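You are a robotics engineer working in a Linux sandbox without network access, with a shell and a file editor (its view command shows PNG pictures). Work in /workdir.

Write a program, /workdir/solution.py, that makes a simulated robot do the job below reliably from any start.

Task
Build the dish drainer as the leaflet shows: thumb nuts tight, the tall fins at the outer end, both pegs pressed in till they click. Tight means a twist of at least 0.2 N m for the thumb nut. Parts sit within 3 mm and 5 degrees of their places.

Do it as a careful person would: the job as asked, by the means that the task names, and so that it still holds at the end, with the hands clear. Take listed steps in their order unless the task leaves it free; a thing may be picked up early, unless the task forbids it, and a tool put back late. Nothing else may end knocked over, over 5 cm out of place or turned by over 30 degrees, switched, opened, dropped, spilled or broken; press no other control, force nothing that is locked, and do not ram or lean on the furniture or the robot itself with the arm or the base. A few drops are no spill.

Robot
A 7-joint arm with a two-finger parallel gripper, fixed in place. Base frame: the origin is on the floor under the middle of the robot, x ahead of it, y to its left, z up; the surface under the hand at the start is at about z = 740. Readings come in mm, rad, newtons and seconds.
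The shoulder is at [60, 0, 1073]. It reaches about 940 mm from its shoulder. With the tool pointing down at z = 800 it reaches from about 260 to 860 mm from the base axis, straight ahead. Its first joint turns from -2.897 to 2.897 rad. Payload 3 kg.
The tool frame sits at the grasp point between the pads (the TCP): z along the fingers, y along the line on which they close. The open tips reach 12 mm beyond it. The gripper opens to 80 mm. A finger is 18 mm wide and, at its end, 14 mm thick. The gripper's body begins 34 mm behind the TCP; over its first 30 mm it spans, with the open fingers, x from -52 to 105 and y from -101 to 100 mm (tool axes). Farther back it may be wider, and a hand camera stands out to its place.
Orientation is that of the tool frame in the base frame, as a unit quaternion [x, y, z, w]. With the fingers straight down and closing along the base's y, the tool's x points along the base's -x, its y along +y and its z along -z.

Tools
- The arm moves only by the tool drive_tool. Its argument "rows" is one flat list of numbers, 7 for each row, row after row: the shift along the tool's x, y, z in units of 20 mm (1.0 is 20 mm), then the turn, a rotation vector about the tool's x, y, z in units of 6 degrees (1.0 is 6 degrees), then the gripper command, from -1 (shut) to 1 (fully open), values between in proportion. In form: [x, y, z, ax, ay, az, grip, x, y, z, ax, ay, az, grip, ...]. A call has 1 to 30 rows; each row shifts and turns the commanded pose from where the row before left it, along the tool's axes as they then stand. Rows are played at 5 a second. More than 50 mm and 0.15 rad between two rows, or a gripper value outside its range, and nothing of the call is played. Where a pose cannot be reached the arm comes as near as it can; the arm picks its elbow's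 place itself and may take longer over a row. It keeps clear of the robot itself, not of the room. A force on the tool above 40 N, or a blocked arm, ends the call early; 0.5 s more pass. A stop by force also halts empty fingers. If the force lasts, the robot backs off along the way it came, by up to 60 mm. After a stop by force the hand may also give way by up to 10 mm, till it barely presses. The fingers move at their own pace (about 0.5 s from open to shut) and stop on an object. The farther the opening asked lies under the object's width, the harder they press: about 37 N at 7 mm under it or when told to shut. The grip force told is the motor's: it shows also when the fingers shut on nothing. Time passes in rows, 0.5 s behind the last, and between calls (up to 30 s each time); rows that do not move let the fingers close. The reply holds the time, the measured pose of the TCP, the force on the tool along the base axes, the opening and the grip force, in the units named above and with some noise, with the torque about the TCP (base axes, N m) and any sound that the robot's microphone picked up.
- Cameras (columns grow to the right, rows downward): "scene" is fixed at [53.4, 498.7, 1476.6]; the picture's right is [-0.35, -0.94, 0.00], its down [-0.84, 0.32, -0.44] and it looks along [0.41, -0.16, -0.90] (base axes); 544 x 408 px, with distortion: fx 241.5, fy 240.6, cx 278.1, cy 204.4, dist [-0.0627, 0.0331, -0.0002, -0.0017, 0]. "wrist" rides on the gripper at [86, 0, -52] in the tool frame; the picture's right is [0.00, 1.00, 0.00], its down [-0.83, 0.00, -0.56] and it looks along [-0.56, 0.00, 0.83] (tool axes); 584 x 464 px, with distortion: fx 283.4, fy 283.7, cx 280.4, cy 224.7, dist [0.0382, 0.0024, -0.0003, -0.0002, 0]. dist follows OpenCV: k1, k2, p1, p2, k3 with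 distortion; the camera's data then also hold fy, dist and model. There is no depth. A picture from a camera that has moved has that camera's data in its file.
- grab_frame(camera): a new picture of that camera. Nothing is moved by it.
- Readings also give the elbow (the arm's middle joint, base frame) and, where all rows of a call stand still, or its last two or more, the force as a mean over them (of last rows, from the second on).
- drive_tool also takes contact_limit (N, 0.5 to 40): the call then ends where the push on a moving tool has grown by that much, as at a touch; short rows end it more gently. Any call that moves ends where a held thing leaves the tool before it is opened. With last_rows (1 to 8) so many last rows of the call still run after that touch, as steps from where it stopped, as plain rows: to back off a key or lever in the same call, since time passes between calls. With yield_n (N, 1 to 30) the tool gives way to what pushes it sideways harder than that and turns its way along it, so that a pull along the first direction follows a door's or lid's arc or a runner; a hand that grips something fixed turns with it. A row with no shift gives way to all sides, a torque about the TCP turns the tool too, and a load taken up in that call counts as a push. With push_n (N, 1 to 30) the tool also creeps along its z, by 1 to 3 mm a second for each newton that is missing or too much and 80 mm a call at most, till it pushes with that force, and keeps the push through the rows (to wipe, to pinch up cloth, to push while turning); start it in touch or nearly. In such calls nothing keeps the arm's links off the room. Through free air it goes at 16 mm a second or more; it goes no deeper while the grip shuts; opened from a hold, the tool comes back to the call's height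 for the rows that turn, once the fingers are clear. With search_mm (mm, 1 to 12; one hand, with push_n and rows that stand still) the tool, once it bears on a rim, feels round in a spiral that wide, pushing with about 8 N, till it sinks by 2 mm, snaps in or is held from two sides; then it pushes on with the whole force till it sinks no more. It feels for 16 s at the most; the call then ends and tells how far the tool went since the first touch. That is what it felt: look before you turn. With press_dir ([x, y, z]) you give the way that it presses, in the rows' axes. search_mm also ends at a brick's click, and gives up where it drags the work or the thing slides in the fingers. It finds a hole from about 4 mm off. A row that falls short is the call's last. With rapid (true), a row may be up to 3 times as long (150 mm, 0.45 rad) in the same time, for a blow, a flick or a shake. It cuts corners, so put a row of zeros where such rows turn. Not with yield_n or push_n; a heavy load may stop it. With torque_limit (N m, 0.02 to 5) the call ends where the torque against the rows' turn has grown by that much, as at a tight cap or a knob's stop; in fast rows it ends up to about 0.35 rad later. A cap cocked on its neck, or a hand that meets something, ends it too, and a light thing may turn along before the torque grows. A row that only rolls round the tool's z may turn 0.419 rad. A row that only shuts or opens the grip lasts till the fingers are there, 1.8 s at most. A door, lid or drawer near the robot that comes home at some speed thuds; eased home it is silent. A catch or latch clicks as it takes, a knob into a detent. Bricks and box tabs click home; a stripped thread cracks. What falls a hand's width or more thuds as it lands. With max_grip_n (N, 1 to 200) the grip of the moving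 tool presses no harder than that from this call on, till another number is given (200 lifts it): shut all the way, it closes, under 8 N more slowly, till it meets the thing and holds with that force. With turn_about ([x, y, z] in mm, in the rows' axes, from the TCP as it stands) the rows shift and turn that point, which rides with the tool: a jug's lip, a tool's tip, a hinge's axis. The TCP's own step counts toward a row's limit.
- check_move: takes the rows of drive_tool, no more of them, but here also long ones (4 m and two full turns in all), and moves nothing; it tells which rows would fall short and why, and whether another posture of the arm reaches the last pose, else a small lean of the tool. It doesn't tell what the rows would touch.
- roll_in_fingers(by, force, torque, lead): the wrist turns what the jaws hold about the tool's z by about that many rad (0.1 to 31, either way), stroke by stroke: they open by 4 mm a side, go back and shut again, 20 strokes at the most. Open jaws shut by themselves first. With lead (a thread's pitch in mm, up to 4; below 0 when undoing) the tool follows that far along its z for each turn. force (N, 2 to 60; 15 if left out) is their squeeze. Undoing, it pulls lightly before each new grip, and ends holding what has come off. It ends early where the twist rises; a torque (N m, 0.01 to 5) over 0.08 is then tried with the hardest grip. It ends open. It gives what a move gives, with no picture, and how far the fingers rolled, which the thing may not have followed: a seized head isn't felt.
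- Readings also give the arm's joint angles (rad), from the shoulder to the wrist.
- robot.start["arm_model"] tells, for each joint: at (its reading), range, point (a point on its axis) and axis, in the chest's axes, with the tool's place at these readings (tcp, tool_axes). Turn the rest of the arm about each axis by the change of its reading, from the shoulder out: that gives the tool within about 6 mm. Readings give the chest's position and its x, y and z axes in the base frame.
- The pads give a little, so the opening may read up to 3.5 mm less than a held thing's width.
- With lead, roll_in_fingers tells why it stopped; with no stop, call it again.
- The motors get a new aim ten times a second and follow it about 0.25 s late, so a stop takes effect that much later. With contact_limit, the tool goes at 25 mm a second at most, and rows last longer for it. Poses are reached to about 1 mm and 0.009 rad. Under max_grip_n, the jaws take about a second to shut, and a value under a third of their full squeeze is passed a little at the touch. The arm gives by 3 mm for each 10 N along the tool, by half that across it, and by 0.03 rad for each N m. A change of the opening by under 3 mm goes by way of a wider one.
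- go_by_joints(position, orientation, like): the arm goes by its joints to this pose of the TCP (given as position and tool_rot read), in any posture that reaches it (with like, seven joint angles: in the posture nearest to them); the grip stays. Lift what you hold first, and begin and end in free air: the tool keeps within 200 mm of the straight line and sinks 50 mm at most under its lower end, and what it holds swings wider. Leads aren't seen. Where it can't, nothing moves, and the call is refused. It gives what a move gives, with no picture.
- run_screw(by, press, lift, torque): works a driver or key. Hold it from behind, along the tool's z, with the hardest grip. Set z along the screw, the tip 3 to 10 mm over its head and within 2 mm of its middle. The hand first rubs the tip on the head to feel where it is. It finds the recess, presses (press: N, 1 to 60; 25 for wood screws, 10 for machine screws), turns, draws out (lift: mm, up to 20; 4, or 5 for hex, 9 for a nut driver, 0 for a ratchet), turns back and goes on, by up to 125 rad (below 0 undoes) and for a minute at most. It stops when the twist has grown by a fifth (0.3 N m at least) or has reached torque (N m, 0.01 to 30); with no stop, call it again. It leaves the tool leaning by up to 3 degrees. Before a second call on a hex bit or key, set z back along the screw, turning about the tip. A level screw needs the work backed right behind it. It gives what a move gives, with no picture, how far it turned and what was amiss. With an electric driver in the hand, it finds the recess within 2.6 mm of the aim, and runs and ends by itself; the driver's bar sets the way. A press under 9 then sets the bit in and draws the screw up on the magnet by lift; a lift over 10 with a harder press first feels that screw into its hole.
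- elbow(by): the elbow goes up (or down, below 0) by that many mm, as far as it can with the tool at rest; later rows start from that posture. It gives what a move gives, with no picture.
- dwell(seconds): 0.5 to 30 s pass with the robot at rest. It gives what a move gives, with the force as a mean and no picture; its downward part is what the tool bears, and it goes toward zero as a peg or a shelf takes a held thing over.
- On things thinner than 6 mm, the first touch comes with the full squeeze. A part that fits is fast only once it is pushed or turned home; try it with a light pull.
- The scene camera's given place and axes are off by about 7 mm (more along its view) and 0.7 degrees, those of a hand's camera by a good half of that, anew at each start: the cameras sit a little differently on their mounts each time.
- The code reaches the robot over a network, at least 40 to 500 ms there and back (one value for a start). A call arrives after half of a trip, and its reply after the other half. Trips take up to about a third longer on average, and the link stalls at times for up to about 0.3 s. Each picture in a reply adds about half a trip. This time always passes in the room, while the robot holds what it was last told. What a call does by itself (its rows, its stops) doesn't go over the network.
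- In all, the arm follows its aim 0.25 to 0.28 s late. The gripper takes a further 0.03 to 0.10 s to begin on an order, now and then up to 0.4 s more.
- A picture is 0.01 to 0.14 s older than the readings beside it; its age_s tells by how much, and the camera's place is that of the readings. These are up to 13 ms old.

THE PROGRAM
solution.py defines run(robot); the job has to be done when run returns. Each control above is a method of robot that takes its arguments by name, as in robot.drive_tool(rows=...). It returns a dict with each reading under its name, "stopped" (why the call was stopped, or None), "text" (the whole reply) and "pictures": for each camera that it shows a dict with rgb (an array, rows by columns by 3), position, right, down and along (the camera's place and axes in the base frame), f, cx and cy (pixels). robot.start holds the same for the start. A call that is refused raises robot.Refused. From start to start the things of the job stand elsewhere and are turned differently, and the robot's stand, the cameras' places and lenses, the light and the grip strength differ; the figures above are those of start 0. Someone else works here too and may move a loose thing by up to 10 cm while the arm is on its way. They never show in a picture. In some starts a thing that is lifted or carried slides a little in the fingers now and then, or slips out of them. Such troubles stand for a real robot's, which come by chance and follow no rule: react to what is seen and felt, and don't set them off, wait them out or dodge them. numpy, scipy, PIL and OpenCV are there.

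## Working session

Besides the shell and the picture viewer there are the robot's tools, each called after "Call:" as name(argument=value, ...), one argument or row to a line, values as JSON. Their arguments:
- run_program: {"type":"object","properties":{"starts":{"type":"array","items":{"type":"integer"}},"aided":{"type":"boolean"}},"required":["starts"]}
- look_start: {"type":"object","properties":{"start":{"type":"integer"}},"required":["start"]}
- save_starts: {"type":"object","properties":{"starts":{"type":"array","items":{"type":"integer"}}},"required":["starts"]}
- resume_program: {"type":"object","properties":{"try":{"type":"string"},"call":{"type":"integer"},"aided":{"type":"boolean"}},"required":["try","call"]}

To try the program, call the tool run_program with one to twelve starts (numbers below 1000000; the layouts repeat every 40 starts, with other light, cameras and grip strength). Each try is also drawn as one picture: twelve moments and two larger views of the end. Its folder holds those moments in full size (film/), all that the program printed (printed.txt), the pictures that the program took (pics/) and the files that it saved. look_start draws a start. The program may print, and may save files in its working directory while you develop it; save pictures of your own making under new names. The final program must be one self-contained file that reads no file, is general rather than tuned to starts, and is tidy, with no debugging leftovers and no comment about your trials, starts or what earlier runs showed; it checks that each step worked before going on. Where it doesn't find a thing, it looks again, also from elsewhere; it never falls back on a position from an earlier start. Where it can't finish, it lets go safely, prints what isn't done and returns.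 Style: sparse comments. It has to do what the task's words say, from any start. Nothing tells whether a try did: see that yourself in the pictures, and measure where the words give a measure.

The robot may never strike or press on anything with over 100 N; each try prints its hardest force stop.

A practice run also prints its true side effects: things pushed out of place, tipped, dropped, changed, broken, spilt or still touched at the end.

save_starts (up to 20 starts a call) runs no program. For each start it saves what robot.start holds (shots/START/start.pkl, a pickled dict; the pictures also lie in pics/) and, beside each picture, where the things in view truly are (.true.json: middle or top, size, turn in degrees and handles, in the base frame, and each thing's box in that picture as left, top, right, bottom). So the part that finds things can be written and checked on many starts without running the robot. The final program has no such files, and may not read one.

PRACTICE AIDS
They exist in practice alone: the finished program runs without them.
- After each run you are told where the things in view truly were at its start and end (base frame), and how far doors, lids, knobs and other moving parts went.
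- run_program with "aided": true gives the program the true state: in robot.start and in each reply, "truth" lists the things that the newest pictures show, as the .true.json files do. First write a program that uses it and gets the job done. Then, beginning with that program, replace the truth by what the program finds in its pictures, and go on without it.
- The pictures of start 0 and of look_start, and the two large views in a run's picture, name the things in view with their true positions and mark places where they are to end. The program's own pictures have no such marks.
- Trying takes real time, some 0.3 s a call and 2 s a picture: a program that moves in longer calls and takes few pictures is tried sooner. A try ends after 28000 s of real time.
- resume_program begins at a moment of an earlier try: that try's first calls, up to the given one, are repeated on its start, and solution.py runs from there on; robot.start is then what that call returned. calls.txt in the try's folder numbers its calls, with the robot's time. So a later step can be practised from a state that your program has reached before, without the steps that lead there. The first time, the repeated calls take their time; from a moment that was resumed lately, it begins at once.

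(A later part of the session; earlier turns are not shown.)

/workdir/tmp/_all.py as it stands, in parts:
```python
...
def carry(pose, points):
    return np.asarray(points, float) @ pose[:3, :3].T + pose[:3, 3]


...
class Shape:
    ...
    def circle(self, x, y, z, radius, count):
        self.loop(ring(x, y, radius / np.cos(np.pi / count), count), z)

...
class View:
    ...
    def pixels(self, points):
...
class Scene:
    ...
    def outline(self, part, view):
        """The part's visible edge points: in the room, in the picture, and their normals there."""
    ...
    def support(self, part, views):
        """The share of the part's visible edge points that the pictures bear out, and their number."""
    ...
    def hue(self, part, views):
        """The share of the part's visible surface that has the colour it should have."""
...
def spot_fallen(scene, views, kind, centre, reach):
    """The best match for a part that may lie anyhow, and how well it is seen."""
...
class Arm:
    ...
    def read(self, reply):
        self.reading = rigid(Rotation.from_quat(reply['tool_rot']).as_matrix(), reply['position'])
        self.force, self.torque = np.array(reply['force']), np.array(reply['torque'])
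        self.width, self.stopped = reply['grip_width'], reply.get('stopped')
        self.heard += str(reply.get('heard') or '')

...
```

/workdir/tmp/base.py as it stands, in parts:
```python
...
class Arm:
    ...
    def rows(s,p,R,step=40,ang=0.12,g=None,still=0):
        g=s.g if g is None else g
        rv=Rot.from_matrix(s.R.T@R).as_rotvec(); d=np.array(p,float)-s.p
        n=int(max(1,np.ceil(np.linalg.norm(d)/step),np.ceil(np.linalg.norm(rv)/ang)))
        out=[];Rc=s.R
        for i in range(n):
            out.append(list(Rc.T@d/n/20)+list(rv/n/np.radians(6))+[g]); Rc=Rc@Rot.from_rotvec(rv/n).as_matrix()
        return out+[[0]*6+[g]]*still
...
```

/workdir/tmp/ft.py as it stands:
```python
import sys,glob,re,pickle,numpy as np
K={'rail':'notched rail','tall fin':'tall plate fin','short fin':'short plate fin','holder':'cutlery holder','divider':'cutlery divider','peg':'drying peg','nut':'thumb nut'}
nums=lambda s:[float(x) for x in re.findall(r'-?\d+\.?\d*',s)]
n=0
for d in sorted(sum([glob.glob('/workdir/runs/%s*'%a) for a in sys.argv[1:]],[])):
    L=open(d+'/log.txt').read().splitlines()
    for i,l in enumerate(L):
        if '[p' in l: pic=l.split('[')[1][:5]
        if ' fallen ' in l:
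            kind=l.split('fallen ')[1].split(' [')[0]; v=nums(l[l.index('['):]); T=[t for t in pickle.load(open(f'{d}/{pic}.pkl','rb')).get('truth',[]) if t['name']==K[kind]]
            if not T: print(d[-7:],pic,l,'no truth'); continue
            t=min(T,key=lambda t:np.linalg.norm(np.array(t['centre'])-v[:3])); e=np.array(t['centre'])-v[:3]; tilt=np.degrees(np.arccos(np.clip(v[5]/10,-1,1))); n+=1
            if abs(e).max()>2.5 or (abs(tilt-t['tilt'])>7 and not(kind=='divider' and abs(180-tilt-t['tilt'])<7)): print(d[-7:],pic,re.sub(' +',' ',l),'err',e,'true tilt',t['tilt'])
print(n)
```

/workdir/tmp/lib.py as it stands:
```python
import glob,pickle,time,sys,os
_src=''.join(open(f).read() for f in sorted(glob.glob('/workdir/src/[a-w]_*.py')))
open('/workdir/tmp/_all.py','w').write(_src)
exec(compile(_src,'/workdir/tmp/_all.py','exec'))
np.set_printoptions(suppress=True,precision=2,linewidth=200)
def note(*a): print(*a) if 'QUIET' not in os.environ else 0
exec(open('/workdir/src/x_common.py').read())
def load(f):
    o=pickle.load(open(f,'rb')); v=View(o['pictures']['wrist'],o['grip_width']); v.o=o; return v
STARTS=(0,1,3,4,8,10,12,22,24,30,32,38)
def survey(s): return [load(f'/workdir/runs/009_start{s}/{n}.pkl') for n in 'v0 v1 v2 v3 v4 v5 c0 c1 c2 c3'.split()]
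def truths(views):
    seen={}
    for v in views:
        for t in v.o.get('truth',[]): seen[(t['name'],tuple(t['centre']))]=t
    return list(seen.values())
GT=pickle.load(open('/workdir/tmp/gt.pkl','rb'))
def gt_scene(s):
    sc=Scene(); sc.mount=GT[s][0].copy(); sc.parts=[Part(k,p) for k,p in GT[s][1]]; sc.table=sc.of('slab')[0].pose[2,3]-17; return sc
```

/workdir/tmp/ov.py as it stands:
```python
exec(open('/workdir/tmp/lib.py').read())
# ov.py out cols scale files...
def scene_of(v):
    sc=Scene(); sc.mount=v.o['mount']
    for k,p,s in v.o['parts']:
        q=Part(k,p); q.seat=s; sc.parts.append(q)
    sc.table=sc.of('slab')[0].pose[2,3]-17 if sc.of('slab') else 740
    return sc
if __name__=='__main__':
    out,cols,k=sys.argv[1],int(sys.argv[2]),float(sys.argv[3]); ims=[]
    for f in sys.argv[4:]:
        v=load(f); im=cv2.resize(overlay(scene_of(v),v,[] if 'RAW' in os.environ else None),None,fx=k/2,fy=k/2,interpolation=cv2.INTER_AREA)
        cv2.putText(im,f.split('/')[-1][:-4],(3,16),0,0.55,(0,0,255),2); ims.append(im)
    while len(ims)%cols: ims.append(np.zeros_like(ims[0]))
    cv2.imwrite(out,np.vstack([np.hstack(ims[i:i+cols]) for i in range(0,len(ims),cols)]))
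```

Call:
run_program(
  starts=[68,69,70,71,72,73,74,75,76,77,78,79],
  aided=true,
)

```text
start 68: the program ran to its end; ended at 938 s after 474 calls; force stops 0; side effects: none; picture: runs/023_start68/film.png
truly, at the start (base frame, mm): drainer slab middle [539.0, 387.0, 765.0], turned -48.0 degrees; notched rail middle [316.0, 320.0, 751.0], turned -2.0 degrees; notched rail middle [485.0, 153.0, 751.0], turned -20.0 degrees; tall plate fin middle [197.0, 651.0, 795.0], turned -25.0 degrees; tall plate fin middle [289.0, 608.0, 795.0], turned -25.0 degrees; tall plate fin middle [320.0, 593.0, 795.0], turned -25.0 degrees; short plate fin middle [228.0, 636.0, 779.0], turned -25.0 degrees; short plate fin middle [259.0, 622.0, 779.0], turned -25.0 degrees; short plate fin middle [351.0, 579.0, 779.0], turned -25.0 degrees; cutlery holder middle [839.0, 211.0, 781.0], turned -52.0 degrees; cutlery divider middle [660.0, 81.0, 809.0], turned -23.0 degrees; thumb nut middle [152.0, 409.0, 748.0], turned -56.0 degrees; thumb nut middle [160.0, 506.0, 748.0], turned 158.0 degrees; thumb nut middle [576.0, -14.0, 748.0], turned -169.0 degrees; thumb nut middle [706.0, -114.0, 748.0], turned 6.0 degrees; drying peg middle [712.0, 59.0, 808.0], turned 157.0 degrees
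truly, at the end (base frame, mm): drainer slab middle [539.0, 387.0, 765.0], turned -48.0 degrees; notched rail middle [524.0, 470.0, 768.0], turned 132.0 degrees; notched rail middle [457.0, 410.0, 768.0], turned 132.0 degrees; tall plate fin middle [482.0, 450.0, 806.0], turned -48.0 degrees; tall plate fin middle [305.0, 463.0, 755.0], turned -160.0 degrees; tall plate fin middle [445.0, 490.0, 806.0], turned -48.0 degrees; short plate fin middle [518.0, 410.0, 790.0], turned -48.0 degrees; short plate fin middle [499.0, 430.0, 790.0], turned -48.0 degrees; short plate fin middle [535.0, 390.0, 790.0], turned -48.0 degrees; cutlery holder middle [650.0, 320.0, 798.0], turned 132.0 degrees; cutlery divider middle [651.0, 319.0, 812.0], turned -48.0 degrees; thumb nut middle [152.0, 409.0, 748.0], turned -56.0 degrees; thumb nut middle [160.0, 506.0, 748.0], turned 158.0 degrees; thumb nut middle [576.0, -14.0, 748.0], turned -169.0 degrees; thumb nut middle [706.0, -114.0, 748.0], turned 6.0 degrees; drying peg middle [712.0, 56.0, 818.0], turned -161.0 degrees
Trying again: the tall fin slipped out of the fingers.
FAILED tall fin no way was found to pick up the tall fin
Trying again: the holder slipped out of the fingers.
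Trying again: something has been moved.
Trying again: the divider slipped out of the fingers.
Trying again: the peg slipped out of the fingers.
Trying again: the peg did not click.
Trying again: something has been moved.
Trying again: something has been moved.
Trying again: something has been moved.
Trying again: something has been moved.
Trying again: something has been moved.
Trying again: something has been moved.
Trying again: something has been moved.
Trying again: something has been moved.
Trying again: something has been moved.
FAILED peg the peg could not be put in its place
    try: _run(robot)
         ~~~~^^^^^^^
  File "solution.py", line 2033, in _run
    try: job.install(kind,seat)
         ~~~~~~~~~~~^^^^^^^^^^^
  File "solution.py", line 1897, in install
    self.attempt(kind, seat)
    ~~~~~~~~~~~~^^^^^^^^^^^^
  File "solution.py", line 1877, in attempt
    part = self.bring(parts, seat_stops(self.slab, kind, seat))
  File "solution.py", line 1773, in bring
    _, grip, pose, part, planner = min(options, key=lambda option: option[0])
                                   ~~~^^^^^^^^^^^^^^^^^^^^^^^^^^^^^^^^^^^^^^^
ValueError: min() iterable argument is empty

start 69: the program ran to its end; ended at 1008 s after 452 calls; force stops 0; side effects: none; picture: runs/023_start69/film.png
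truly, at the start (base frame, mm): drainer slab middle [504.0, 346.0, 765.0], turned -51.0 degrees; notched rail middle [226.0, 318.0, 751.0], turned -41.0 degrees; notched rail middle [485.0, 96.0, 751.0], turned -51.0 degrees; tall plate fin middle [255.0, 707.0, 795.0], turned -61.0 degrees; tall plate fin middle [305.0, 618.0, 795.0], turned -61.0 degrees; tall plate fin middle [321.0, 588.0, 795.0], turned -61.0 degrees; short plate fin middle [271.0, 677.0, 779.0], turned -61.0 degrees; short plate fin middle [288.0, 647.0, 779.0], turned -61.0 degrees; short plate fin middle [338.0, 558.0, 779.0], turned -61.0 degrees; cutlery holder middle [778.0, 160.0, 781.0], turned -33.0 degrees; cutlery divider middle [626.0, 100.0, 809.0], turned -53.0 degrees; thumb nut middle [206.0, 515.0, 748.0], turned -168.0 degrees; thumb nut middle [60.0, 512.0, 748.0], turned 130.0 degrees; thumb nut middle [568.0, -35.0, 748.0], turned 54.0 degrees; thumb nut middle [727.0, -99.0, 748.0], turned -102.0 degrees; drying peg middle [660.0, 56.0, 808.0], turned 127.0 degrees
truly, at the end (base frame, mm): drainer slab middle [504.0, 346.0, 765.0], turned -51.0 degrees; notched rail middle [423.0, 374.0, 768.0], turned -51.0 degrees; notched rail middle [493.0, 430.0, 768.0], turned 129.0 degrees; tall plate fin middle [432.0, 433.0, 806.0], turned -50.0 degrees; tall plate fin middle [235.0, 594.0, 779.0], turned -93.0 degrees; tall plate fin middle [416.0, 454.0, 806.0], turned -51.0 degrees; short plate fin middle [272.0, 681.0, 779.0], turned -61.0 degrees; short plate fin middle [288.0, 655.0, 779.0], turned -61.0 degrees; short plate fin middle [466.0, 391.0, 790.0], turned -51.0 degrees; cutlery holder middle [778.0, 160.0, 781.0], turned -33.0 degrees; cutlery divider middle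 [626.0, 100.0, 809.0], turned -53.0 degrees; thumb nut middle [206.0, 515.0, 748.0], turned -168.0 degrees; thumb nut middle [60.0, 512.0, 748.0], turned 130.0 degrees; thumb nut middle [568.0, -35.0, 748.0], turned 54.0 degrees; thumb nut middle [727.0, -99.0, 748.0], turned -102.0 degrees; drying peg middle [660.0, 56.0, 808.0], turned 127.0 degrees
Trying again: the tall fin slipped out of the fingers.
Trying again: the tall fin could not be picked up.
Trying again: the tall fin could not be picked up.
Trying again: the tall fin could not be picked up.
Trying again: the tall fin could not be picked up.
Trying again: the tall fin could not be picked up.
Trying again: the tall fin could not be picked up.
Trying again: something has been moved.
Trying again: the tall fin could not be picked up.
Trying again: the tall fin could not be picked up.
Trying again: the tall fin could not be picked up.
Trying again: the tall fin could not be picked up.
Trying again: something has been moved.
Trying again: something has been moved.
Trying again: something has been moved.
Trying again: something has been moved.
Trying again: something has been moved.
FAILED tall fin the tall fin could not be put in its place

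start 70: the program ran to its end; ended at 632 s after 334 calls; force stops 0; side effects: none; picture: runs/023_start70/film.png
truly, at the start (base frame, mm): drainer slab middle [535.0, 458.0, 765.0], turned -46.0 degrees; notched rail middle [314.0, 362.0, 751.0], turned -44.0 degrees; notched rail middle [465.0, 329.0, 751.0], turned -35.0 degrees; tall plate fin middle [268.0, 772.0, 795.0], turned -39.0 degrees; tall plate fin middle [347.0, 708.0, 795.0], turned -39.0 degrees; tall plate fin middle [374.0, 686.0, 795.0], turned -39.0 degrees; short plate fin middle [295.0, 751.0, 779.0], turned -39.0 degrees; short plate fin middle [321.0, 729.0, 779.0], turned -39.0 degrees; short plate fin middle [400.0, 665.0, 779.0], turned -39.0 degrees; cutlery holder middle [870.0, 298.0, 781.0], turned -39.0 degrees; cutlery divider middle [758.0, 224.0, 809.0], turned -28.0 degrees; thumb nut middle [561.0, 128.0, 748.0], turned -62.0 degrees; thumb nut middle [698.0, 38.0, 748.0], turned -145.0 degrees; drying peg middle [807.0, 198.0, 808.0], turned 152.0 degrees; drying peg middle [857.0, 172.0, 808.0], turned 152.0 degrees
truly, at the end (base frame, mm): drainer slab middle [535.0, 458.0, 765.0], turned -46.0 degrees; notched rail middle [452.0, 478.0, 768.0], turned -46.0 degrees; notched rail middle [516.0, 541.0, 768.0], turned 134.0 degrees; tall plate fin middle [475.0, 519.0, 806.0], turned -46.0 degrees; tall plate fin middle [456.0, 538.0, 806.0], turned -46.0 degrees; tall plate fin middle [437.0, 557.0, 806.0], turned -46.0 degrees; short plate fin middle [512.0, 481.0, 790.0], turned -46.0 degrees; short plate fin middle [306.0, 680.0, 761.0], turned -129.0 degrees; short plate fin middle [531.0, 461.0, 790.0], turned -46.0 degrees; cutlery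 holder middle [649.0, 396.0, 798.0], turned -46.0 degrees; cutlery divider middle [650.0, 396.0, 812.0], turned -46.0 degrees; thumb nut middle [561.0, 128.0, 748.0], turned -62.0 degrees; thumb nut middle [698.0, 38.0, 748.0], turned -145.0 degrees; drying peg middle [808.0, 194.0, 765.0], turned -33.0 degrees; drying peg middle [894.0, 244.0, 755.0], turned 102.0 degrees; peg holder middle [808.0, 198.0, 758.0], turned -28.0 degrees
Trying again: the short fin slipped out of the fingers.
FAILED short fin no way was found to pick up the short fin
Trying again: the short fin slipped out of the fingers.
Trying again: the peg slipped out of the fingers.
FAILED peg no way was found to pick up the peg
Trying again: the peg slipped out of the fingers.
FAILED peg no way was found to pick up the peg

start 71: the program ran to its end; ended at 1119 s after 468 calls; force stops 0; side effects: none; picture: runs/023_start71/film.png
truly, at the start (base frame, mm): drainer slab middle [609.0, 146.0, 765.0], turned -93.0 degrees; notched rail middle [372.0, 296.0, 751.0], turned 92.0 degrees; notched rail middle [380.0, 55.0, 751.0], turned 61.0 degrees; tall plate fin middle [566.0, 595.0, 795.0], turned -84.0 degrees; tall plate fin middle [577.0, 493.0, 795.0], turned -84.0 degrees; tall plate fin middle [580.0, 460.0, 795.0], turned -84.0 degrees; short plate fin middle [570.0, 561.0, 779.0], turned -84.0 degrees; short plate fin middle [573.0, 527.0, 779.0], turned -84.0 degrees; short plate fin middle [583.0, 426.0, 779.0], turned -84.0 degrees; cutlery holder middle [706.0, -272.0, 781.0], turned -47.0 degrees; cutlery divider middle [560.0, -180.0, 809.0], turned -124.0 degrees; thumb nut middle [470.0, 326.0, 748.0], turned 0.0 degrees; thumb nut middle [459.0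, 496.0, 748.0], turned 126.0 degrees; thumb nut middle [396.0, -96.0, 748.0], turned -73.0 degrees; thumb nut middle [336.0, -111.0, 748.0], turned 44.0 degrees; drying peg middle [529.0, -226.0, 808.0], turned 56.0 degrees
truly, at the end (base frame, mm): drainer slab middle [609.0, 146.0, 765.0], turned -93.0 degrees; notched rail middle [568.0, 221.0, 768.0], turned 87.0 degrees; notched rail middle [657.0, 215.0, 768.0], turned 87.0 degrees; tall plate fin middle [614.0, 231.0, 806.0], turned -93.0 degrees; tall plate fin middle [615.0, 258.0, 806.0], turned -93.0 degrees; tall plate fin middle [488.0, 393.0, 750.0], turned 30.0 degrees; short plate fin middle [610.0, 178.0, 790.0], turned -93.0 degrees; short plate fin middle [612.0, 205.0, 790.0], turned -93.0 degrees; short plate fin middle [609.0, 151.0, 790.0], turned 87.0 degrees; cutlery holder middle [640.0, 18.0, 798.0], turned 87.0 degrees; cutlery divider middle [641.0, 18.0, 812.0], turned 87.0 degrees; thumb nut middle [470.0, 326.0, 748.0], turned 0.0 degrees; thumb nut middle [459.0, 496.0, 748.0], turned 126.0 degrees; thumb nut middle [396.0, -96.0, 748.0], turned -73.0 degrees; thumb nut middle [336.0, -111.0, 748.0], turned 44.0 degrees; drying peg middle [529.0, -227.0, 808.0], turned 63.0 degrees
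Trying again: the tall fin slipped out of the fingers.
FAILED tall fin no way was found to pick up the tall fin
Trying again: the short fin slipped out of the fingers.
Trying again: something has been moved.
Trying again: the holder slipped out of the fingers.
Trying again: the divider slipped out of the fingers.
Trying again: the peg slipped out of the fingers.
FAILED peg a peg was not found

start 72: the program ran to its end; ended at 1085 s after 515 calls; force stops 0; side effects: dr peg0 on the floor; picture: runs/023_start72/film.png
truly, at the start (base frame, mm): drainer slab middle [571.0, -22.0, 765.0], turned -88.0 degrees; notched rail middle [346.0, 37.0, 751.0], turned -91.0 degrees; notched rail middle [398.0, -83.0, 751.0], turned -91.0 degrees; tall plate fin middle [647.0, 421.0, 795.0], turned -107.0 degrees; tall plate fin middle [617.0, 323.0, 795.0], turned -107.0 degrees; tall plate fin middle [607.0, 291.0, 795.0], turned -107.0 degrees; short plate fin middle [637.0, 388.0, 779.0], turned -107.0 degrees; short plate fin middle [627.0, 356.0, 779.0], turned -107.0 degrees; short plate fin middle [597.0, 258.0, 779.0], turned -107.0 degrees; cutlery holder middle [642.0, -339.0, 781.0], turned -133.0 degrees; cutlery divider middle [531.0, -268.0, 809.0], turned -89.0 degrees; thumb nut middle [417.0, 192.0, 748.0], turned 164.0 degrees; thumb nut middle [382.0, 360.0, 748.0], turned -139.0 degrees; thumb nut middle [449.0, -132.0, 748.0], turned -29.0 degrees; thumb nut middle [358.0, -281.0, 748.0], turned 106.0 degrees; drying peg middle [532.0, -324.0, 808.0], turned 91.0 degrees
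truly, at the end (base frame, mm): drainer slab middle [571.0, -22.0, 765.0], turned -88.0 degrees; notched rail middle [613.0, 51.0, 768.0], turned -88.0 degrees; notched rail middle [523.0, 48.0, 768.0], turned -88.0 degrees; tall plate fin middle [568.0, 63.0, 806.0], turned -88.0 degrees; tall plate fin middle [567.0, 90.0, 806.0], turned -88.0 degrees; tall plate fin middle [566.0, 117.0, 806.0], turned -88.0 degrees; short plate fin middle [570.0, -18.0, 790.0], turned -88.0 degrees; short plate fin middle [569.0, 9.0, 790.0], turned -88.0 degrees; short plate fin middle [568.0, 36.0, 790.0], turned -88.0 degrees; cutlery holder middle [613.0, -145.0, 798.0], turned -88.0 degrees; cutlery divider middle [637.0, -248.0, 752.0], turned -59.0 degrees; thumb nut middle [417.0, 192.0, 748.0], turned 164.0 degrees; thumb nut middle [382.0, 360.0, 748.0], turned -139.0 degrees; thumb nut middle [449.0, -132.0, 748.0], turned -29.0 degrees; thumb nut middle [358.0, -281.0, 748.0], turned 106.0 degrees; drying peg middle [236.0, -559.0, 8.0], turned 59.0 degrees
Trying again: there is no free way.
Trying again: the tall fin slipped out of the fingers.
Trying again: the short fin slipped out of the fingers.
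Trying again: the divider slipped out of the fingers.
FAILED divider no way was found to pick up the divider
Trying again: the peg slipped out of the fingers.
FAILED peg a peg was not found
Trying again: the peg slipped out of the fingers.
Trying again: the peg could not be picked up.
Trying again: the peg could not be picked up.
Trying again: the peg could not be picked up.
FAILED peg a peg was not found

start 73: the program ran to its end; ended at 787 s after 387 calls; force stops 0; side effects: none; picture: runs/023_start73/film.png
truly, at the start (base frame, mm): drainer slab middle [509.0, 477.0, 765.0], turned -51.0 degrees; notched rail middle [307.0, 404.0, 751.0], turned 146.0 degrees; notched rail middle [407.0, 208.0, 751.0], turned -43.0 degrees; tall plate fin middle [185.0, 769.0, 795.0], turned -44.0 degrees; tall plate fin middle [259.0, 699.0, 795.0], turned -44.0 degrees; tall plate fin middle [283.0, 675.0, 795.0], turned -44.0 degrees; short plate fin middle [209.0, 746.0, 779.0], turned -44.0 degrees; short plate fin middle [234.0, 722.0, 779.0], turned -44.0 degrees; short plate fin middle [308.0, 652.0, 779.0], turned -44.0 degrees; cutlery holder middle [825.0, 328.0, 781.0], turned 149.0 degrees; cutlery divider middle [652.0, 251.0, 809.0], turned -38.0 degrees; thumb nut middle [178.0, 539.0, 748.0], turned -118.0 degrees; thumb nut middle [142.0, 656.0, 748.0], turned 102.0 degrees; thumb nut middle [670.0, 142.0, 748.0], turned 42.0 degrees; thumb nut middle [566.0, 179.0, 748.0], turned 137.0 degrees; drying peg middle [696.0, 216.0, 808.0], turned 142.0 degrees
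truly, at the end (base frame, mm): drainer slab middle [508.0, 476.0, 765.0], turned -52.0 degrees; notched rail middle [428.0, 504.0, 768.0], turned 128.0 degrees; notched rail middle [498.0, 560.0, 768.0], turned -52.0 degrees; tall plate fin middle [455.0, 543.0, 806.0], turned -51.0 degrees; tall plate fin middle [438.0, 564.0, 806.0], turned -51.0 degrees; tall plate fin middle [421.0, 586.0, 806.0], turned -51.0 degrees; short plate fin middle [489.0, 501.0, 790.0], turned -51.0 degrees; short plate fin middle [471.0, 522.0, 790.0], turned -52.0 degrees; short plate fin middle [349.0, 612.0, 766.0], turned 128.0 degrees; cutlery holder middle [614.0, 402.0, 798.0], turned 128.0 degrees; cutlery divider middle [614.0, 403.0, 812.0], turned -52.0 degrees; thumb nut middle [178.0, 539.0, 748.0], turned -118.0 degrees; thumb nut middle [142.0, 656.0, 748.0], turned 102.0 degrees; thumb nut middle [670.0, 142.0, 748.0], turned 42.0 degrees; thumb nut middle [566.0, 179.0, 748.0], turned 137.0 degrees; drying peg middle [574.0, 323.0, 807.0], turned -78.0 degrees
Trying again: the tall fin slipped out of the fingers.
Trying again: the short fin slipped out of the fingers.
FAILED short fin no way was found to pick up the short fin
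Trying again: the holder slipped out of the fingers.
Trying again: the peg slipped out of the fingers.

start 74: the program ran to its end; ended at 1109 s after 523 calls; force stops 0; side effects: none; picture: runs/023_start74/film.png
truly, at the start (base frame, mm): drainer slab middle [511.0, 417.0, 765.0], turned -46.0 degrees; notched rail middle [324.0, 228.0, 751.0], turned 134.0 degrees; notched rail middle [394.0, 304.0, 751.0], turned 158.0 degrees; tall plate fin middle [138.0, 655.0, 795.0], turned -31.0 degrees; tall plate fin middle [225.0, 602.0, 795.0], turned -31.0 degrees; tall plate fin middle [255.0, 584.0, 795.0], turned -31.0 degrees; short plate fin middle [167.0, 637.0, 779.0], turned -31.0 degrees; short plate fin middle [196.0, 620.0, 779.0], turned -31.0 degrees; short plate fin middle [284.0, 567.0, 779.0], turned -31.0 degrees; cutlery holder middle [755.0, 179.0, 781.0], turned -39.0 degrees; cutlery divider middle [625.0, 119.0, 809.0], turned -67.0 degrees; thumb nut middle [189.0, 450.0, 748.0], turned -55.0 degrees; thumb nut middle [432.0, 86.0, 748.0], turned -84.0 degrees; thumb nut middle [619.0, -75.0, 748.0], turned 163.0 degrees; drying peg middle [646.0, 68.0, 808.0], turned 113.0 degrees; drying peg middle [668.0, 16.0, 808.0], turned 113.0 degrees
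truly, at the end (base frame, mm): drainer slab middle [508.0, 415.0, 765.0], turned -46.0 degrees; notched rail middle [425.0, 435.0, 768.0], turned 134.0 degrees; notched rail middle [489.0, 498.0, 768.0], turned -46.0 degrees; tall plate fin middle [447.0, 476.0, 806.0], turned -46.0 degrees; tall plate fin middle [410.0, 514.0, 806.0], turned -46.0 degrees; tall plate fin middle [274.0, 654.0, 758.0], turned -124.0 degrees; short plate fin middle [466.0, 457.0, 790.0], turned -46.0 degrees; short plate fin middle [485.0, 437.0, 790.0], turned -46.0 degrees; short plate fin middle [504.0, 418.0, 790.0], turned -46.0 degrees; cutlery holder middle [240.0, 368.0, 781.0], turned 150.0 degrees; cutlery divider middle [625.0, 119.0, 809.0], turned -67.0 degrees; thumb nut middle [432.0, 86.0, 748.0], turned -84.0 degrees; thumb nut middle [619.0, -75.0, 748.0], turned 163.0 degrees; drying peg middle [646.0, 68.0, 808.0], turned 113.0 degrees; drying peg middle [668.0, 16.0, 808.0], turned 113.0 degrees; dish drainer leaflet middle [697.0, 550.0, 873.0], turned -45.0 degrees
Trying again: the tall fin slipped out of the fingers.
Trying again: the tall fin could not be picked up.
Trying again: the tall fin slipped out of the fingers.
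Trying again: something has been moved.
Trying again: something has been moved.
Trying again: the tall fin could not be picked up.
Trying again: the tall fin could not be picked up.
FAILED tall fin no way was found to pick up the tall fin
Trying again: something has been moved.
Trying again: the short fin could not be picked up.

start 75: the program ran to its end; ended at 809 s after 399 calls; force stops 0; side effects: dr cup on the floor; picture: runs/023_start75/film.png
truly, at the start (base frame, mm): drainer slab middle [588.0, 138.0, 765.0], turned -92.0 degrees; notched rail middle [348.0, 134.0, 751.0], turned 100.0 degrees; notched rail middle [454.0, 193.0, 751.0], turned 91.0 degrees; tall plate fin middle [579.0, 575.0, 795.0], turned -74.0 degrees; tall plate fin middle [607.0, 477.0, 795.0], turned -74.0 degrees; tall plate fin middle [616.0, 444.0, 795.0], turned -74.0 degrees; short plate fin middle [588.0, 542.0, 779.0], turned -74.0 degrees; short plate fin middle [597.0, 509.0, 779.0], turned -74.0 degrees; short plate fin middle [625.0, 411.0, 779.0], turned -74.0 degrees; cutlery holder middle [726.0, -285.0, 781.0], turned 112.0 degrees; cutlery divider middle [520.0, -157.0, 809.0], turned -102.0 degrees; thumb nut middle [378.0, 450.0, 748.0], turned 149.0 degrees; thumb nut middle [352.0, 516.0, 748.0], turned -117.0 degrees; thumb nut middle [418.0, -3.0, 748.0], turned 52.0 degrees; thumb nut middle [386.0, -255.0, 748.0], turned 137.0 degrees; drying peg middle [508.0, -212.0, 808.0], turned 78.0 degrees
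truly, at the end (base frame, mm): drainer slab middle [588.0, 138.0, 765.0], turned -92.0 degrees; notched rail middle [636.0, 207.0, 768.0], turned 88.0 degrees; notched rail middle [545.0, 211.0, 768.0], turned 88.0 degrees; tall plate fin middle [591.0, 222.0, 806.0], turned -92.0 degrees; tall plate fin middle [592.0, 249.0, 806.0], turned -92.0 degrees; tall plate fin middle [682.0, 371.0, 765.0], turned 26.0 degrees; short plate fin middle [589.0, 169.0, 790.0], turned -92.0 degrees; short plate fin middle [590.0, 196.0, 790.0], turned -92.0 degrees; short plate fin middle [588.0, 142.0, 790.0], turned -92.0 degrees; cutlery holder middle [283.0, 386.0, 41.0], turned 53.0 degrees; cutlery divider middle [622.0, 10.0, 808.0], turned -92.0 degrees; thumb nut middle [378.0, 450.0, 748.0], turned 149.0 degrees; thumb nut middle [352.0, 516.0, 748.0], turned -117.0 degrees; thumb nut middle [418.0, -3.0, 748.0], turned 52.0 degrees; thumb nut middle [386.0, -255.0, 748.0], turned 137.0 degrees; drying peg middle [548.0, -117.0, 748.0], turned -93.0 degrees
Trying again: the rail could not be picked up.
Trying again: the tall fin slipped out of the fingers.
FAILED tall fin no way was found to pick up the tall fin
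Trying again: the holder slipped out of the fingers.
FAILED holder no way was found to pick up the holder
Trying again: the divider slipped out of the fingers.
Trying again: the peg slipped out of the fingers.
FAILED peg no way was found to pick up the peg

start 76: the program ran to its end; ended at 1049 s after 587 calls; force stops 0; side effects: none; picture: runs/023_start76/film.png
truly, at the start (base frame, mm): drainer slab middle [545.0, 285.0, 765.0], turned -44.0 degrees; notched rail middle [327.0, 250.0, 751.0], turned 138.0 degrees; notched rail middle [399.0, 104.0, 751.0], turned -47.0 degrees; tall plate fin middle [218.0, 615.0, 795.0], turned -63.0 degrees; tall plate fin middle [264.0, 524.0, 795.0], turned -63.0 degrees; tall plate fin middle [280.0, 494.0, 795.0], turned -63.0 degrees; short plate fin middle [233.0, 584.0, 779.0], turned -63.0 degrees; short plate fin middle [249.0, 554.0, 779.0], turned -63.0 degrees; short plate fin middle [295.0, 463.0, 779.0], turned -63.0 degrees; cutlery holder middle [843.0, 180.0, 781.0], turned 120.0 degrees; cutlery divider middle [569.0, 55.0, 809.0], turned -44.0 degrees; thumb nut middle [205.0, 399.0, 748.0], turned -149.0 degrees; thumb nut middle [110.0, 423.0, 748.0], turned 135.0 degrees; thumb nut middle [551.0, -58.0, 748.0], turned 38.0 degrees; thumb nut middle [810.0, -108.0, 748.0], turned -86.0 degrees; drying peg middle [609.0, 15.0, 808.0], turned 136.0 degrees
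truly, at the end (base frame, mm): drainer slab middle [545.0, 285.0, 765.0], turned -44.0 degrees; notched rail middle [462.0, 301.0, 768.0], turned 136.0 degrees; notched rail middle [524.0, 366.0, 768.0], turned 136.0 degrees; tall plate fin middle [483.0, 343.0, 806.0], turned -44.0 degrees; tall plate fin middle [464.0, 361.0, 806.0], turned -44.0 degrees; tall plate fin middle [444.0, 380.0, 806.0], turned -44.0 degrees; short plate fin middle [542.0, 288.0, 790.0], turned -44.0 degrees; short plate fin middle [522.0, 306.0, 790.0], turned -44.0 degrees; short plate fin middle [502.0, 324.0, 790.0], turned -44.0 degrees; cutlery holder middle [662.0, 226.0, 798.0], turned -43.0 degrees; cutlery divider middle [662.0, 225.0, 812.0], turned -43.0 degrees; thumb nut middle [205.0, 399.0, 748.0], turned -149.0 degrees; thumb nut middle [110.0, 423.0, 748.0], turned 135.0 degrees; thumb nut middle [551.0, -58.0, 748.0], turned 38.0 degrees; drying peg middle [633.0, 142.0, 808.0], turned -100.0 degrees; drying peg middle [878.0, 139.0, 748.0], turned 17.0 degrees
Trying again: the short fin slipped out of the fingers.
Trying again: the holder slipped out of the fingers.
Trying again: the divider slipped out of the fingers.
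Trying again: the peg slipped out of the fingers.
Trying again: something has been moved.
Trying again: something has been moved.
Trying again: something has been moved.
Trying again: something has been moved.
Trying again: the peg could not be picked up.
FAILED peg no way was found to pick up the peg
Trying again: the peg slipped out of the fingers.

start 77: the program ran to its end; ended at 196 s after 77 calls; force stops 0; side effects: none; picture: runs/023_start77/film.png
truly, at the start (base frame, mm): drainer slab middle [541.0, 342.0, 765.0], turned -41.0 degrees; notched rail middle [403.0, 174.0, 751.0], turned -50.0 degrees; notched rail middle [474.0, 192.0, 751.0], turned -43.0 degrees; tall plate fin middle [260.0, 674.0, 795.0], turned -55.0 degrees; tall plate fin middle [319.0, 590.0, 795.0], turned -55.0 degrees; tall plate fin middle [338.0, 562.0, 795.0], turned -55.0 degrees; short plate fin middle [280.0, 646.0, 779.0], turned -55.0 degrees; short plate fin middle [299.0, 618.0, 779.0], turned -55.0 degrees; short plate fin middle [358.0, 534.0, 779.0], turned -55.0 degrees; cutlery holder middle [870.0, 169.0, 781.0], turned -131.0 degrees; cutlery divider middle [727.0, 125.0, 809.0], turned -35.0 degrees; thumb nut middle [229.0, 468.0, 748.0], turned -59.0 degrees; thumb nut middle [71.0, 472.0, 748.0], turned 124.0 degrees; thumb nut middle [721.0, 29.0, 748.0], turned 67.0 degrees; thumb nut middle [510.0, 34.0, 748.0], turned -128.0 degrees; drying peg middle [773.0, 93.0, 808.0], turned 145.0 degrees
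truly, at the end (base frame, mm): drainer slab middle [534.0, 338.0, 765.0], turned -39.0 degrees; notched rail middle [156.0, 445.0, 751.0], turned -90.0 degrees; notched rail middle [474.0, 192.0, 751.0], turned -43.0 degrees; tall plate fin middle [260.0, 674.0, 795.0], turned -55.0 degrees; tall plate fin middle [319.0, 590.0, 795.0], turned -55.0 degrees; tall plate fin middle [338.0, 562.0, 795.0], turned -55.0 degrees; short plate fin middle [280.0, 646.0, 779.0], turned -55.0 degrees; short plate fin middle [299.0, 618.0, 779.0], turned -55.0 degrees; short plate fin middle [358.0, 534.0, 779.0], turned -55.0 degrees; cutlery holder middle [870.0, 169.0, 781.0], turned -131.0 degrees; cutlery divider middle [727.0, 125.0, 809.0], turned -35.0 degrees; thumb nut middle [229.0, 468.0, 748.0], turned -59.0 degrees; thumb nut middle [71.0, 472.0, 748.0], turned 124.0 degrees; thumb nut middle [721.0, 29.0, 748.0], turned 67.0 degrees; thumb nut middle [510.0, 34.0, 748.0], turned -128.0 degrees; drying peg middle [773.0, 93.0, 808.0], turned 145.0 degrees
Trying again: the rail slipped out of the fingers.
FAILED rail the slab was lost

start 78: the program ran to its end; ended at 619 s after 337 calls; force stops 0; side effects: none; picture: runs/023_start78/film.png
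truly, at the start (base frame, mm): drainer slab middle [507.0, 476.0, 765.0], turned -40.0 degrees; notched rail middle [318.0, 391.0, 751.0], turned -73.0 degrees; notched rail middle [394.0, 180.0, 751.0], turned 135.0 degrees; tall plate fin middle [168.0, 794.0, 795.0], turned -46.0 degrees; tall plate fin middle [239.0, 720.0, 795.0], turned -46.0 degrees; tall plate fin middle [262.0, 696.0, 795.0], turned -46.0 degrees; short plate fin middle [192.0, 769.0, 779.0], turned -46.0 degrees; short plate fin middle [215.0, 745.0, 779.0], turned -46.0 degrees; short plate fin middle [286.0, 671.0, 779.0], turned -46.0 degrees; cutlery holder middle [463.0, 233.0, 781.0], turned -62.0 degrees; cutlery divider middle [685.0, 256.0, 809.0], turned -51.0 degrees; thumb nut middle [168.0, 619.0, 748.0], turned -119.0 degrees; thumb nut middle [116.0, 529.0, 748.0], turned 137.0 degrees; thumb nut middle [632.0, 156.0, 748.0], turned 114.0 degrees; thumb nut middle [781.0, -4.0, 748.0], turned -178.0 degrees; drying peg middle [721.0, 212.0, 808.0], turned 129.0 degrees
truly, at the end (base frame, mm): drainer slab middle [507.0, 476.0, 765.0], turned -40.0 degrees; notched rail middle [422.0, 487.0, 768.0], turned -40.0 degrees; notched rail middle [480.0, 556.0, 768.0], turned 140.0 degrees; tall plate fin middle [441.0, 530.0, 806.0], turned -40.0 degrees; tall plate fin middle [420.0, 547.0, 806.0], turned -39.0 degrees; tall plate fin middle [399.0, 564.0, 806.0], turned -39.0 degrees; short plate fin middle [503.0, 478.0, 790.0], turned -40.0 degrees; short plate fin middle [483.0, 496.0, 790.0], turned -40.0 degrees; short plate fin middle [461.0, 513.0, 790.0], turned -40.0 degrees; cutlery holder middle [627.0, 426.0, 798.0], turned -40.0 degrees; cutlery divider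 middle [628.0, 426.0, 812.0], turned -40.0 degrees; thumb nut middle [168.0, 619.0, 748.0], turned -119.0 degrees; thumb nut middle [116.0, 529.0, 748.0], turned 137.0 degrees; thumb nut middle [632.0, 156.0, 748.0], turned 114.0 degrees; thumb nut middle [781.0, -4.0, 748.0], turned -178.0 degrees; drying peg middle [603.0, 341.0, 807.0], turned 134.0 degrees
Trying again: the holder slipped out of the fingers.
Trying again: the divider slipped out of the fingers.
Trying again: the peg slipped out of the fingers.

start 79: the program ran to its end; ended at 1030 s after 471 calls; force stops 0; side effects: none; picture: runs/023_start79/film.png
truly, at the start (base frame, mm): drainer slab middle [637.0, 100.0, 765.0], turned -89.0 degrees; notched rail middle [444.0, 194.0, 751.0], turned 53.0 degrees; notched rail middle [396.0, -151.0, 751.0], turned 81.0 degrees; tall plate fin middle [619.0, 543.0, 795.0], turned -94.0 degrees; tall plate fin middle [612.0, 442.0, 795.0], turned -94.0 degrees; tall plate fin middle [610.0, 408.0, 795.0], turned -94.0 degrees; short plate fin middle [617.0, 509.0, 779.0], turned -94.0 degrees; short plate fin middle [615.0, 476.0, 779.0], turned -94.0 degrees; short plate fin middle [608.0, 374.0, 779.0], turned -94.0 degrees; cutlery holder middle [788.0, -307.0, 781.0], turned -37.0 degrees; cutlery divider middle [549.0, -195.0, 809.0], turned -73.0 degrees; thumb nut middle [435.0, 345.0, 748.0], turned 122.0 degrees; thumb nut middle [392.0, 511.0, 748.0], turned 70.0 degrees; thumb nut middle [467.0, -257.0, 748.0], turned -155.0 degrees; thumb nut middle [469.0, -355.0, 748.0], turned -81.0 degrees; drying peg middle [565.0, -249.0, 808.0], turned 107.0 degrees
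truly, at the end (base frame, mm): drainer slab middle [636.0, 99.0, 765.0], turned -89.0 degrees; notched rail middle [590.0, 171.0, 768.0], turned 90.0 degrees; notched rail middle [680.0, 173.0, 768.0], turned 90.0 degrees; tall plate fin middle [635.0, 185.0, 806.0], turned -89.0 degrees; tall plate fin middle [635.0, 212.0, 806.0], turned -89.0 degrees; tall plate fin middle [665.0, 390.0, 787.0], turned -112.0 degrees; short plate fin middle [618.0, 511.0, 779.0], turned -97.0 degrees; short plate fin middle [635.0, 132.0, 790.0], turned -89.0 degrees; short plate fin middle [602.0, 372.0, 779.0], turned -97.0 degrees; cutlery holder middle [429.0, 269.0, 781.0], turned 90.0 degrees; cutlery divider middle [549.0, -195.0, 809.0], turned -73.0 degrees; thumb nut middle [435.0, 345.0, 748.0], turned 122.0 degrees; thumb nut middle [392.0, 511.0, 748.0], turned 70.0 degrees; thumb nut middle [467.0, -257.0, 748.0], turned -155.0 degrees; drying peg middle [565.0, -249.0, 808.0], turned 107.0 degrees; drying peg middle [581.0, -302.0, 808.0], turned 107.0 degrees
Trying again: the tall fin slipped out of the fingers.
Trying again: the tall fin could not be picked up.
Trying again: the tall fin could not be picked up.
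Trying again: the tall fin could not be picked up.
Trying again: the tall fin could not be picked up.
Trying again: the tall fin could not be picked up.
Trying again: the tall fin could not be picked up.
Trying again: the tall fin could not be picked up.
Trying again: the tall fin could not be picked up.
Trying again: the tall fin could not be picked up.
Trying again: the tall fin could not be picked up.
Trying again: the tall fin could not be picked up.
FAILED tall fin the tall fin could not be put in its place
Trying again: something has been moved.
Trying again: the tall fin slipped out of the fingers.
FAILED short fin no way was found to pick up the short fin
Trying again: the short fin slipped out of the fingers.
```

```bash
cd /workdir; python3 tmp/sm.py 023 | grep -A3 SLIP | cut -c1-110; python3 tmp/ft.py 023 | cut -c1-130 | awk '{k=$1 $5 $6; if(n[k]++<2) print}'; for d in runs/023*; do grep -B12 FAILED $d/log.txt | grep -E "fallen|FAILED" | grep -B1 "no way" | grep fallen | sed "s/^/${d: -2} /" | tr -s ' '; done; tail -22 runs/023_start77/log.txt | grep -v '\[p0' | cut -c1-120
```

```text
   holder  279 670 SLIP [615.7 16.7 866.9]
   holder  297  709 fallen holder [547 10 798] up [0 0 10] 0.89 1.04
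   divider 319 767 drop [ 559.4 -178.6 910.4]
   divider 339  797 fallen divider [ 624 -230 743] up [-10 0 0] 0.89 1.09
--
   tall fi 077 182 SLIP [596 215.8 923.7]
   tall fi 095  208 fallen tall fin [603 267 800] up [ 5.3 0 8.5] 0.93 0.74
   tall fi 099  218 seen 0.87 [-0.2 -5.4 -0.1 0 0 0.1]
   tall fi 105  228 in hand 0.69 -> 0.97 [-7.2 0.1 -0.9 0.1 1.4 0.1]
   short f 171 345 SLIP [626.6 356 838.7]
   short f 187  371 fallen short fin [624 356 779] up [0 0 10] 0.86 0.67
   short f 215  425 in hand 0.79 -> 0.93 [ 0.6 0.1 1.1 0 -0.9 0.1]
   divider 245 483 drop [ 532.1 -269 904 ]
--
   tall fi 185 427 SLIP [134.7 661.9 868.2]
   tall fi 207  466 fallen tall fin [-149 723 795] up [2.1 0.8 9.7] 0.40 0.32
   tall fi 209  472 GONE tall fin [-149.3 723.4 794.9]
   tall fi 216  482 GONE short fin [135.2 661.3 779.3]
--
   rail  030 108 SLIP [447.9 347.5 820.1]
   rail  050  140 fallen rail [449 350 768] up [0 0 10] 0.78 0.74
   rail  060  160 slab [ 0 0.1 0 ] 0.05 84
   rail  067  175 WARN slab relocated [532.6 338.9 765.3] 0.52
--
   short f 437 968 SLIP [613.8 475.9 838.5]
   short f 453  995 fallen short fin [613 476 780] up [ 0 0 10] 0.84 0.64
start68 p0329  660 fallen peg [687. -30. 761.] up [-9.6 0. 2.9] 0.51 0.46 err [ -3.  -4. -13.] true tilt 89
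start68 p0335  675 fallen peg [676. -33. 749.] up [-10. 0. -0.] 0.55 0.41 err [ 8. -1. -1.] true tilt 89
start69 p0196  428 fallen tall fin [261. 695. 780.] up [ 7.4 -0.3 6.7] 0.49 0.45 err [-6. 14. 15.] true tilt 0
start70 p0286  545 fallen peg [809. 192. 778.] up [-9.6 0. 2.7] 0.11 0.07 err [ -2.   2. -13.] true tilt 90
start70 p0298  572 fallen peg [810. 194. 760.] up [-9.9 0. -1.2] 0.58 0.34 err [-3.  0.  5.] true tilt 90
start70 p0322  610 fallen peg [880. 238. 758.] up [-9.9 0. -1.3] 0.71 0.68 err [14.  6. -3.] true tilt 97
start71 p0199  450 fallen short fin [631. 408. 754.] up [-9.7 -0.5 -2.4] 0.72 0.64 err [ 2. -1.  4.] true tilt 114
start71 p0386  893 fallen peg [ 451. -395. 777.] up [-9.1 0. 4.2] 0.00 0.00 err [ 78. 168.  31.] true tilt 0
start71 p0392  910 fallen peg [ 249. -302. 770.] up [-9.1 0. 4. ] 0.45 0.30 err [280.  75.  38.] true tilt 0
start71 p0426 1000 fallen peg [245. 269. 772.] up [-9.7 0. -2.2] 0.39 0.24 err [ 284. -496.   36.] true tilt 0
start71 p0432 1018 fallen peg [209. 278. 796.] up [-9.5 0. 3.2] 0.15 0.12 err [ 320. -505.   12.] true tilt 0
start71 p0438 1035 fallen peg [603. 168. 830.] up [-8.2 0. 5.7] 0.07 0.05 err [ -74. -395.  -22.] true tilt 0
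start71 p0444 1052 fallen peg [166. 392. 774.] up [-9.1 0. 4.1] 0.16 0.14 err [ 363. -619.   34.] true tilt 0
start71 p0450 1070 fallen peg [547. 524. 757.] up [-10. 0. 0.5] 0.39 0.27 err [ -18. -751.   51.] true tilt 0
start71 p0456 1086 fallen peg [547. 485. 756.] up [-10. 0. -0.4] 0.38 0.27 err [ -18. -712.   52.] true tilt 0
start72 p0295  570 fallen peg [ 433. -640. 781.] up [-8.2 -0. 5.7] 0.08 0.06 err [-197.   81. -773.] true tilt 89
start72 p0301  585 fallen peg [ 543. -361. 875.] up [-5.9 -0. 8.1] 0.01 0.00 err [-307. -198. -867.] true tilt 89
start72 p0337  675 fallen peg [270. 328. 787.] up [-8.9 0. 4.6] 0.21 0.16 err [ -34. -887. -779.] true tilt 89
start72 p0343  692 fallen peg [639. 303. 755.] up [-9.9 0. 1.3] 0.32 0.22 err [-403. -862. -747.] true tilt 89
start72 p0349  706 fallen peg [634. 293. 762.] up [-9.8 0. -2. ] 0.26 0.18 err [-398. -852. -754.] true tilt 89
start72 p0485 1006 fallen peg [596. 34. 825.] up [-8.3 0. 5.5] 0.15 0.08 err [-360. -593. -817.] true tilt 89
start72 p0491 1021 fallen peg [271. 328. 787.] up [-8.9 0. 4.6] 0.20 0.16 err [ -35. -887. -779.] true tilt 89
start72 p0497 1038 fallen peg [599. 317. 787.] up [-6.8 0. 7.4] 0.22 0.14 err [-363. -876. -779.] true tilt 89
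start73 p0333  674 fallen peg [763. 341. 747.] up [-10. -0. -0.5] 0.61 0.56 err [10. -6.  1.] true tilt 89
start73 p0339  691 fallen peg [762. 340. 749.] up [-10. 0. 0.] 0.60 0.49 err [11. -5. -1.] true tilt 89
start74 p0082  192 fallen tall fin [289. 623. 788.] up [-8.1 -3.1 5. ] 0.59 0.47 err [-3. -1.  4.] true tilt 54
start74 p0139  328 fallen short fin [ 1. 776. 772.] up [ 6.9 -0.8 7.2] 0.40 0.33 err [ 162. -134.    7.] true tilt 0
start74 p0151  357 fallen short fin [-135. 761. 778.] up [-6.4 -3. -7.1] 0.52 0.44 err [ 298. -119.    1.] true tilt 0
start74 p0201  450 fallen tall fin [-80. 706. 794.] up [-5.9 -0.8 8. ] 0.34 0.29 err [214. -45.   1.] true tilt 0
start75 p0262  536 fallen holder [686. 452. 829.] up [ 0.7 3.9 -9.2] 0.35 0.30 err [-403.  -66. -788.] true tilt 0
start75 p0268  557 fallen holder [780. 494. 825.] up [ 4.3 -3.1 -8.5] 0.20 0.16 err [-497. -108. -784.] true tilt 0
start75 p0274  571 fallen holder [460. 656. 790.] up [ 0.2 -8.8 -4.7] 0.31 0.16 err [-177. -270. -749.] true tilt 0
start75 p0280  592 fallen holder [492. 640. 800.] up [-7.3 6.5 -1.9] 0.19 0.12 err [-209. -254. -759.] true tilt 0
start75 p0286  608 fallen holder [794. 133. 809.] up [ 8.6 5. -0.1] 0.96 0.78 err [-511.  253. -768.] true tilt 0
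start75 p0292  626 fallen holder [840. 133. 889.] up [-8.6 5. -0.2] 0.83 0.53 err [-557.  253. -848.] true tilt 0
start75 p0393  796 fallen peg [ 558. -117. 750.] up [-9.9 0. 1. ] 0.57 0.43 err [-10.   0.  -2.] true tilt 89
start76 p0291  527 fallen divider [573. 53. 809.] up [ 0.8 0.1 10. ] 0.76 0.48 err [-4.  2.  0.] true tilt 0
start76 p0341  617 fallen peg [877. 138. 752.] up [-9.9 -0. 1.5] 0.72 0.62 err [-268. -123.   56.] true tilt 0
start76 p0353  640 fallen peg [871. 144. 753.] up [-9.9 -0. -1.3] 0.61 0.46 err [-262. -129.   55.] true tilt 0
start76 p0365  664 fallen peg [359. -12. 772.] up [-9. 0. -4.3] 0.55 0.35 err [250.  27.  36.] true tilt 0
start76 p0371  679 fallen peg [406. -62. 780.] up [-8.7 -0. 4.9] 0.24 0.20 err [203.  77.  28.] true tilt 0
start76 p0377  691 fallen peg [ 465. -214. 775.] up [-8.5 -0. 5.3] 0.22 0.20 err [144. 229.  33.] true tilt 0
start76 p0383  706 fallen peg [ 803. -293. 749.] up [-10. -0. 0.] 0.56 0.47 err [-194.  308.   59.] true tilt 0
start76 p0510  941 fallen peg [652. 140. 766.] up [-10. -0. -0.6] 0.60 0.48 err [ 9. -6. -2.] true tilt 90
start76 p0516  955 fallen peg [649. 142. 764.] up [-10. -0. 0.] 0.69 0.54 err [12. -8.  0.] true tilt 90
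start78 p0274  516 fallen peg [710. 148. 764.] up [-9.7 0. -2.4] 0.61 0.53 err [11. 64. 44.] true tilt 0
start78 p0280  532 fallen peg [707. 147. 763.] up [-9.8 0. -1.9] 0.54 0.44 err [14. 65. 45.] true tilt 0
start79 p0317  717 fallen short fin [530. 670. 770.] up [4.1 0.1 9.1] 0.52 0.41 err [  88. -160.    9.] true tilt 0
start79 p0323  731 fallen short fin [466. 721. 781.] up [-7.8 -5.2 -3.4] 0.53 0.40 err [ 152. -211.   -2.] true tilt 0
239
70 572 fallen peg [810. 194. 760.] up [-9.9 0. -1.2] 0.58 0.34
70 622 fallen peg [893. 244. 756.] up [-9.9 0. -1.4] 0.77 0.65
72 511 fallen divider [ 636. -248. 751.] up [-9.1 -4.2 0. ] 0.81 0.94
75 626 fallen holder [840. 133. 889.] up [-8.6 5. -0.2] 0.83 0.53
75 796 fallen peg [ 558. -117. 750.] up [-9.9 0. 1. ] 0.57 0.43
76 902 fallen peg [ 654. -678. 774.] up [-9.6 0. -2.7] 0.54 0.44
 140 pick rail [448.9 350.2 768.1] w 20 at [ 0.  0. 15.] tool [99.  0. -0.] cost 0
 148   seen 0.92 [ 0.3  0.2 -0.   0.   0.  -0. ]
 152   seen 0.90 [-0.3 -0.   0.1  0.   0.  -0. ]
 156   width 19.6 [ 0.5 -0.6 -0.6] [-0.3  0.4  0.6 -0.1  0.   0.2] None
 158   to slab [456. 356. 757.] up [0. 0. 1.] tool [97. -0. -0.]
 160   in hand 0.76 [ 0.1 -0.1 -0.3 -0.   0.1 -0. ]
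 160   in hand 0.76 [ 0.1 -0.1 -0.3 -0.   0.1 -0. ]
 160   slab [ 0.   0.1 -0. ] 0.05 84
 175   WARN slab relocated [532.6 338.9 765.3] 0.52
 175 FAILED rail the slab was lost
 175   to None [155. 445. 740.] up [0. 0. 1.] tool [12. -0. -0.]
 187   in hand 0.76 [ 0.  -0.  -0.1  0.   0.1  0.1]
 187   in hand 0.76 [ 0.  -0.  -0.1  0.   0.1  0.1]
 192   down [ 0.  -0.   0.4] [ 0.7 -0.2 -0.6] in row 6: the force on the tool 
 196 END
```

```bash
cd /workdir; cat > tmp/t8.py <<'E'
__name__='x'; exec(open('/workdir/tmp/ov.py').read())
# t8.py kind half run:pic:pic:pic ... : refit from close views and show crops
kind,half=sys.argv[1],float(sys.argv[2]); rows=[]
for a in sys.argv[3:]:
    r,*ns=a.split(':'); d=glob.glob('/workdir/runs/'+r[:3]+'_start'+r[3:])[0]; vs=[load(f'{d}/p{int(n):04d}.pkl') for n in ns]
    sc=scene_of(vs[0]); sc.tint=vs[0].o['tint']; g=sc.parts.pop(); sc.border=None
    p,l=spot_fallen(sc,vs,kind,g.middle,40); p=p or g; print(r,sc.support(p,vs),sc.hue(p,vs)); ims=[]
    for v in vs:
        cam=inv(v.tool@sc.mount); c=v.pixels(carry(cam,p.middle)); h=283*half/norm(carry(cam,p.middle)); k=190/h
        im=cv2.warpAffine(v.rgb[:,:,::-1].astype(np.uint8),np.float32([[k,0,k*(h-c[0])],[0,k,k*(h-c[1])]]),(380,380),flags=cv2.INTER_CUBIC)
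        for q in sc.outline(p,v)[1]: cv2.circle(im,tuple(map(round,(q-c+h)*k)),1,(0,0,255),-1)
        ims.append(im[::-1,::-1])
    rows.append(np.hstack(ims))
cv2.imwrite('/workdir/tmp/o1.png',np.vstack(rows))
E
OMP_NUM_THREADS=1 python3 tmp/t8.py peg 85 02368:331:333:335 02375:389:391:393
```

```text
Traceback (most recent call last):
  File "/workdir/tmp/t8.py", line 6, in <module>
    sc=scene_of(vs[0]); sc.tint=vs[0].o['tint']; g=sc.parts.pop(); sc.border=None
  File "<string>", line 6, in scene_of
  File "/workdir/tmp/_all.py", line 362, in __init__
    self.kind, self.shape, self.pose = kind, SHAPES[kind], pose
                                             ~~~~~~^^^^^^
KeyError: 'x'
```

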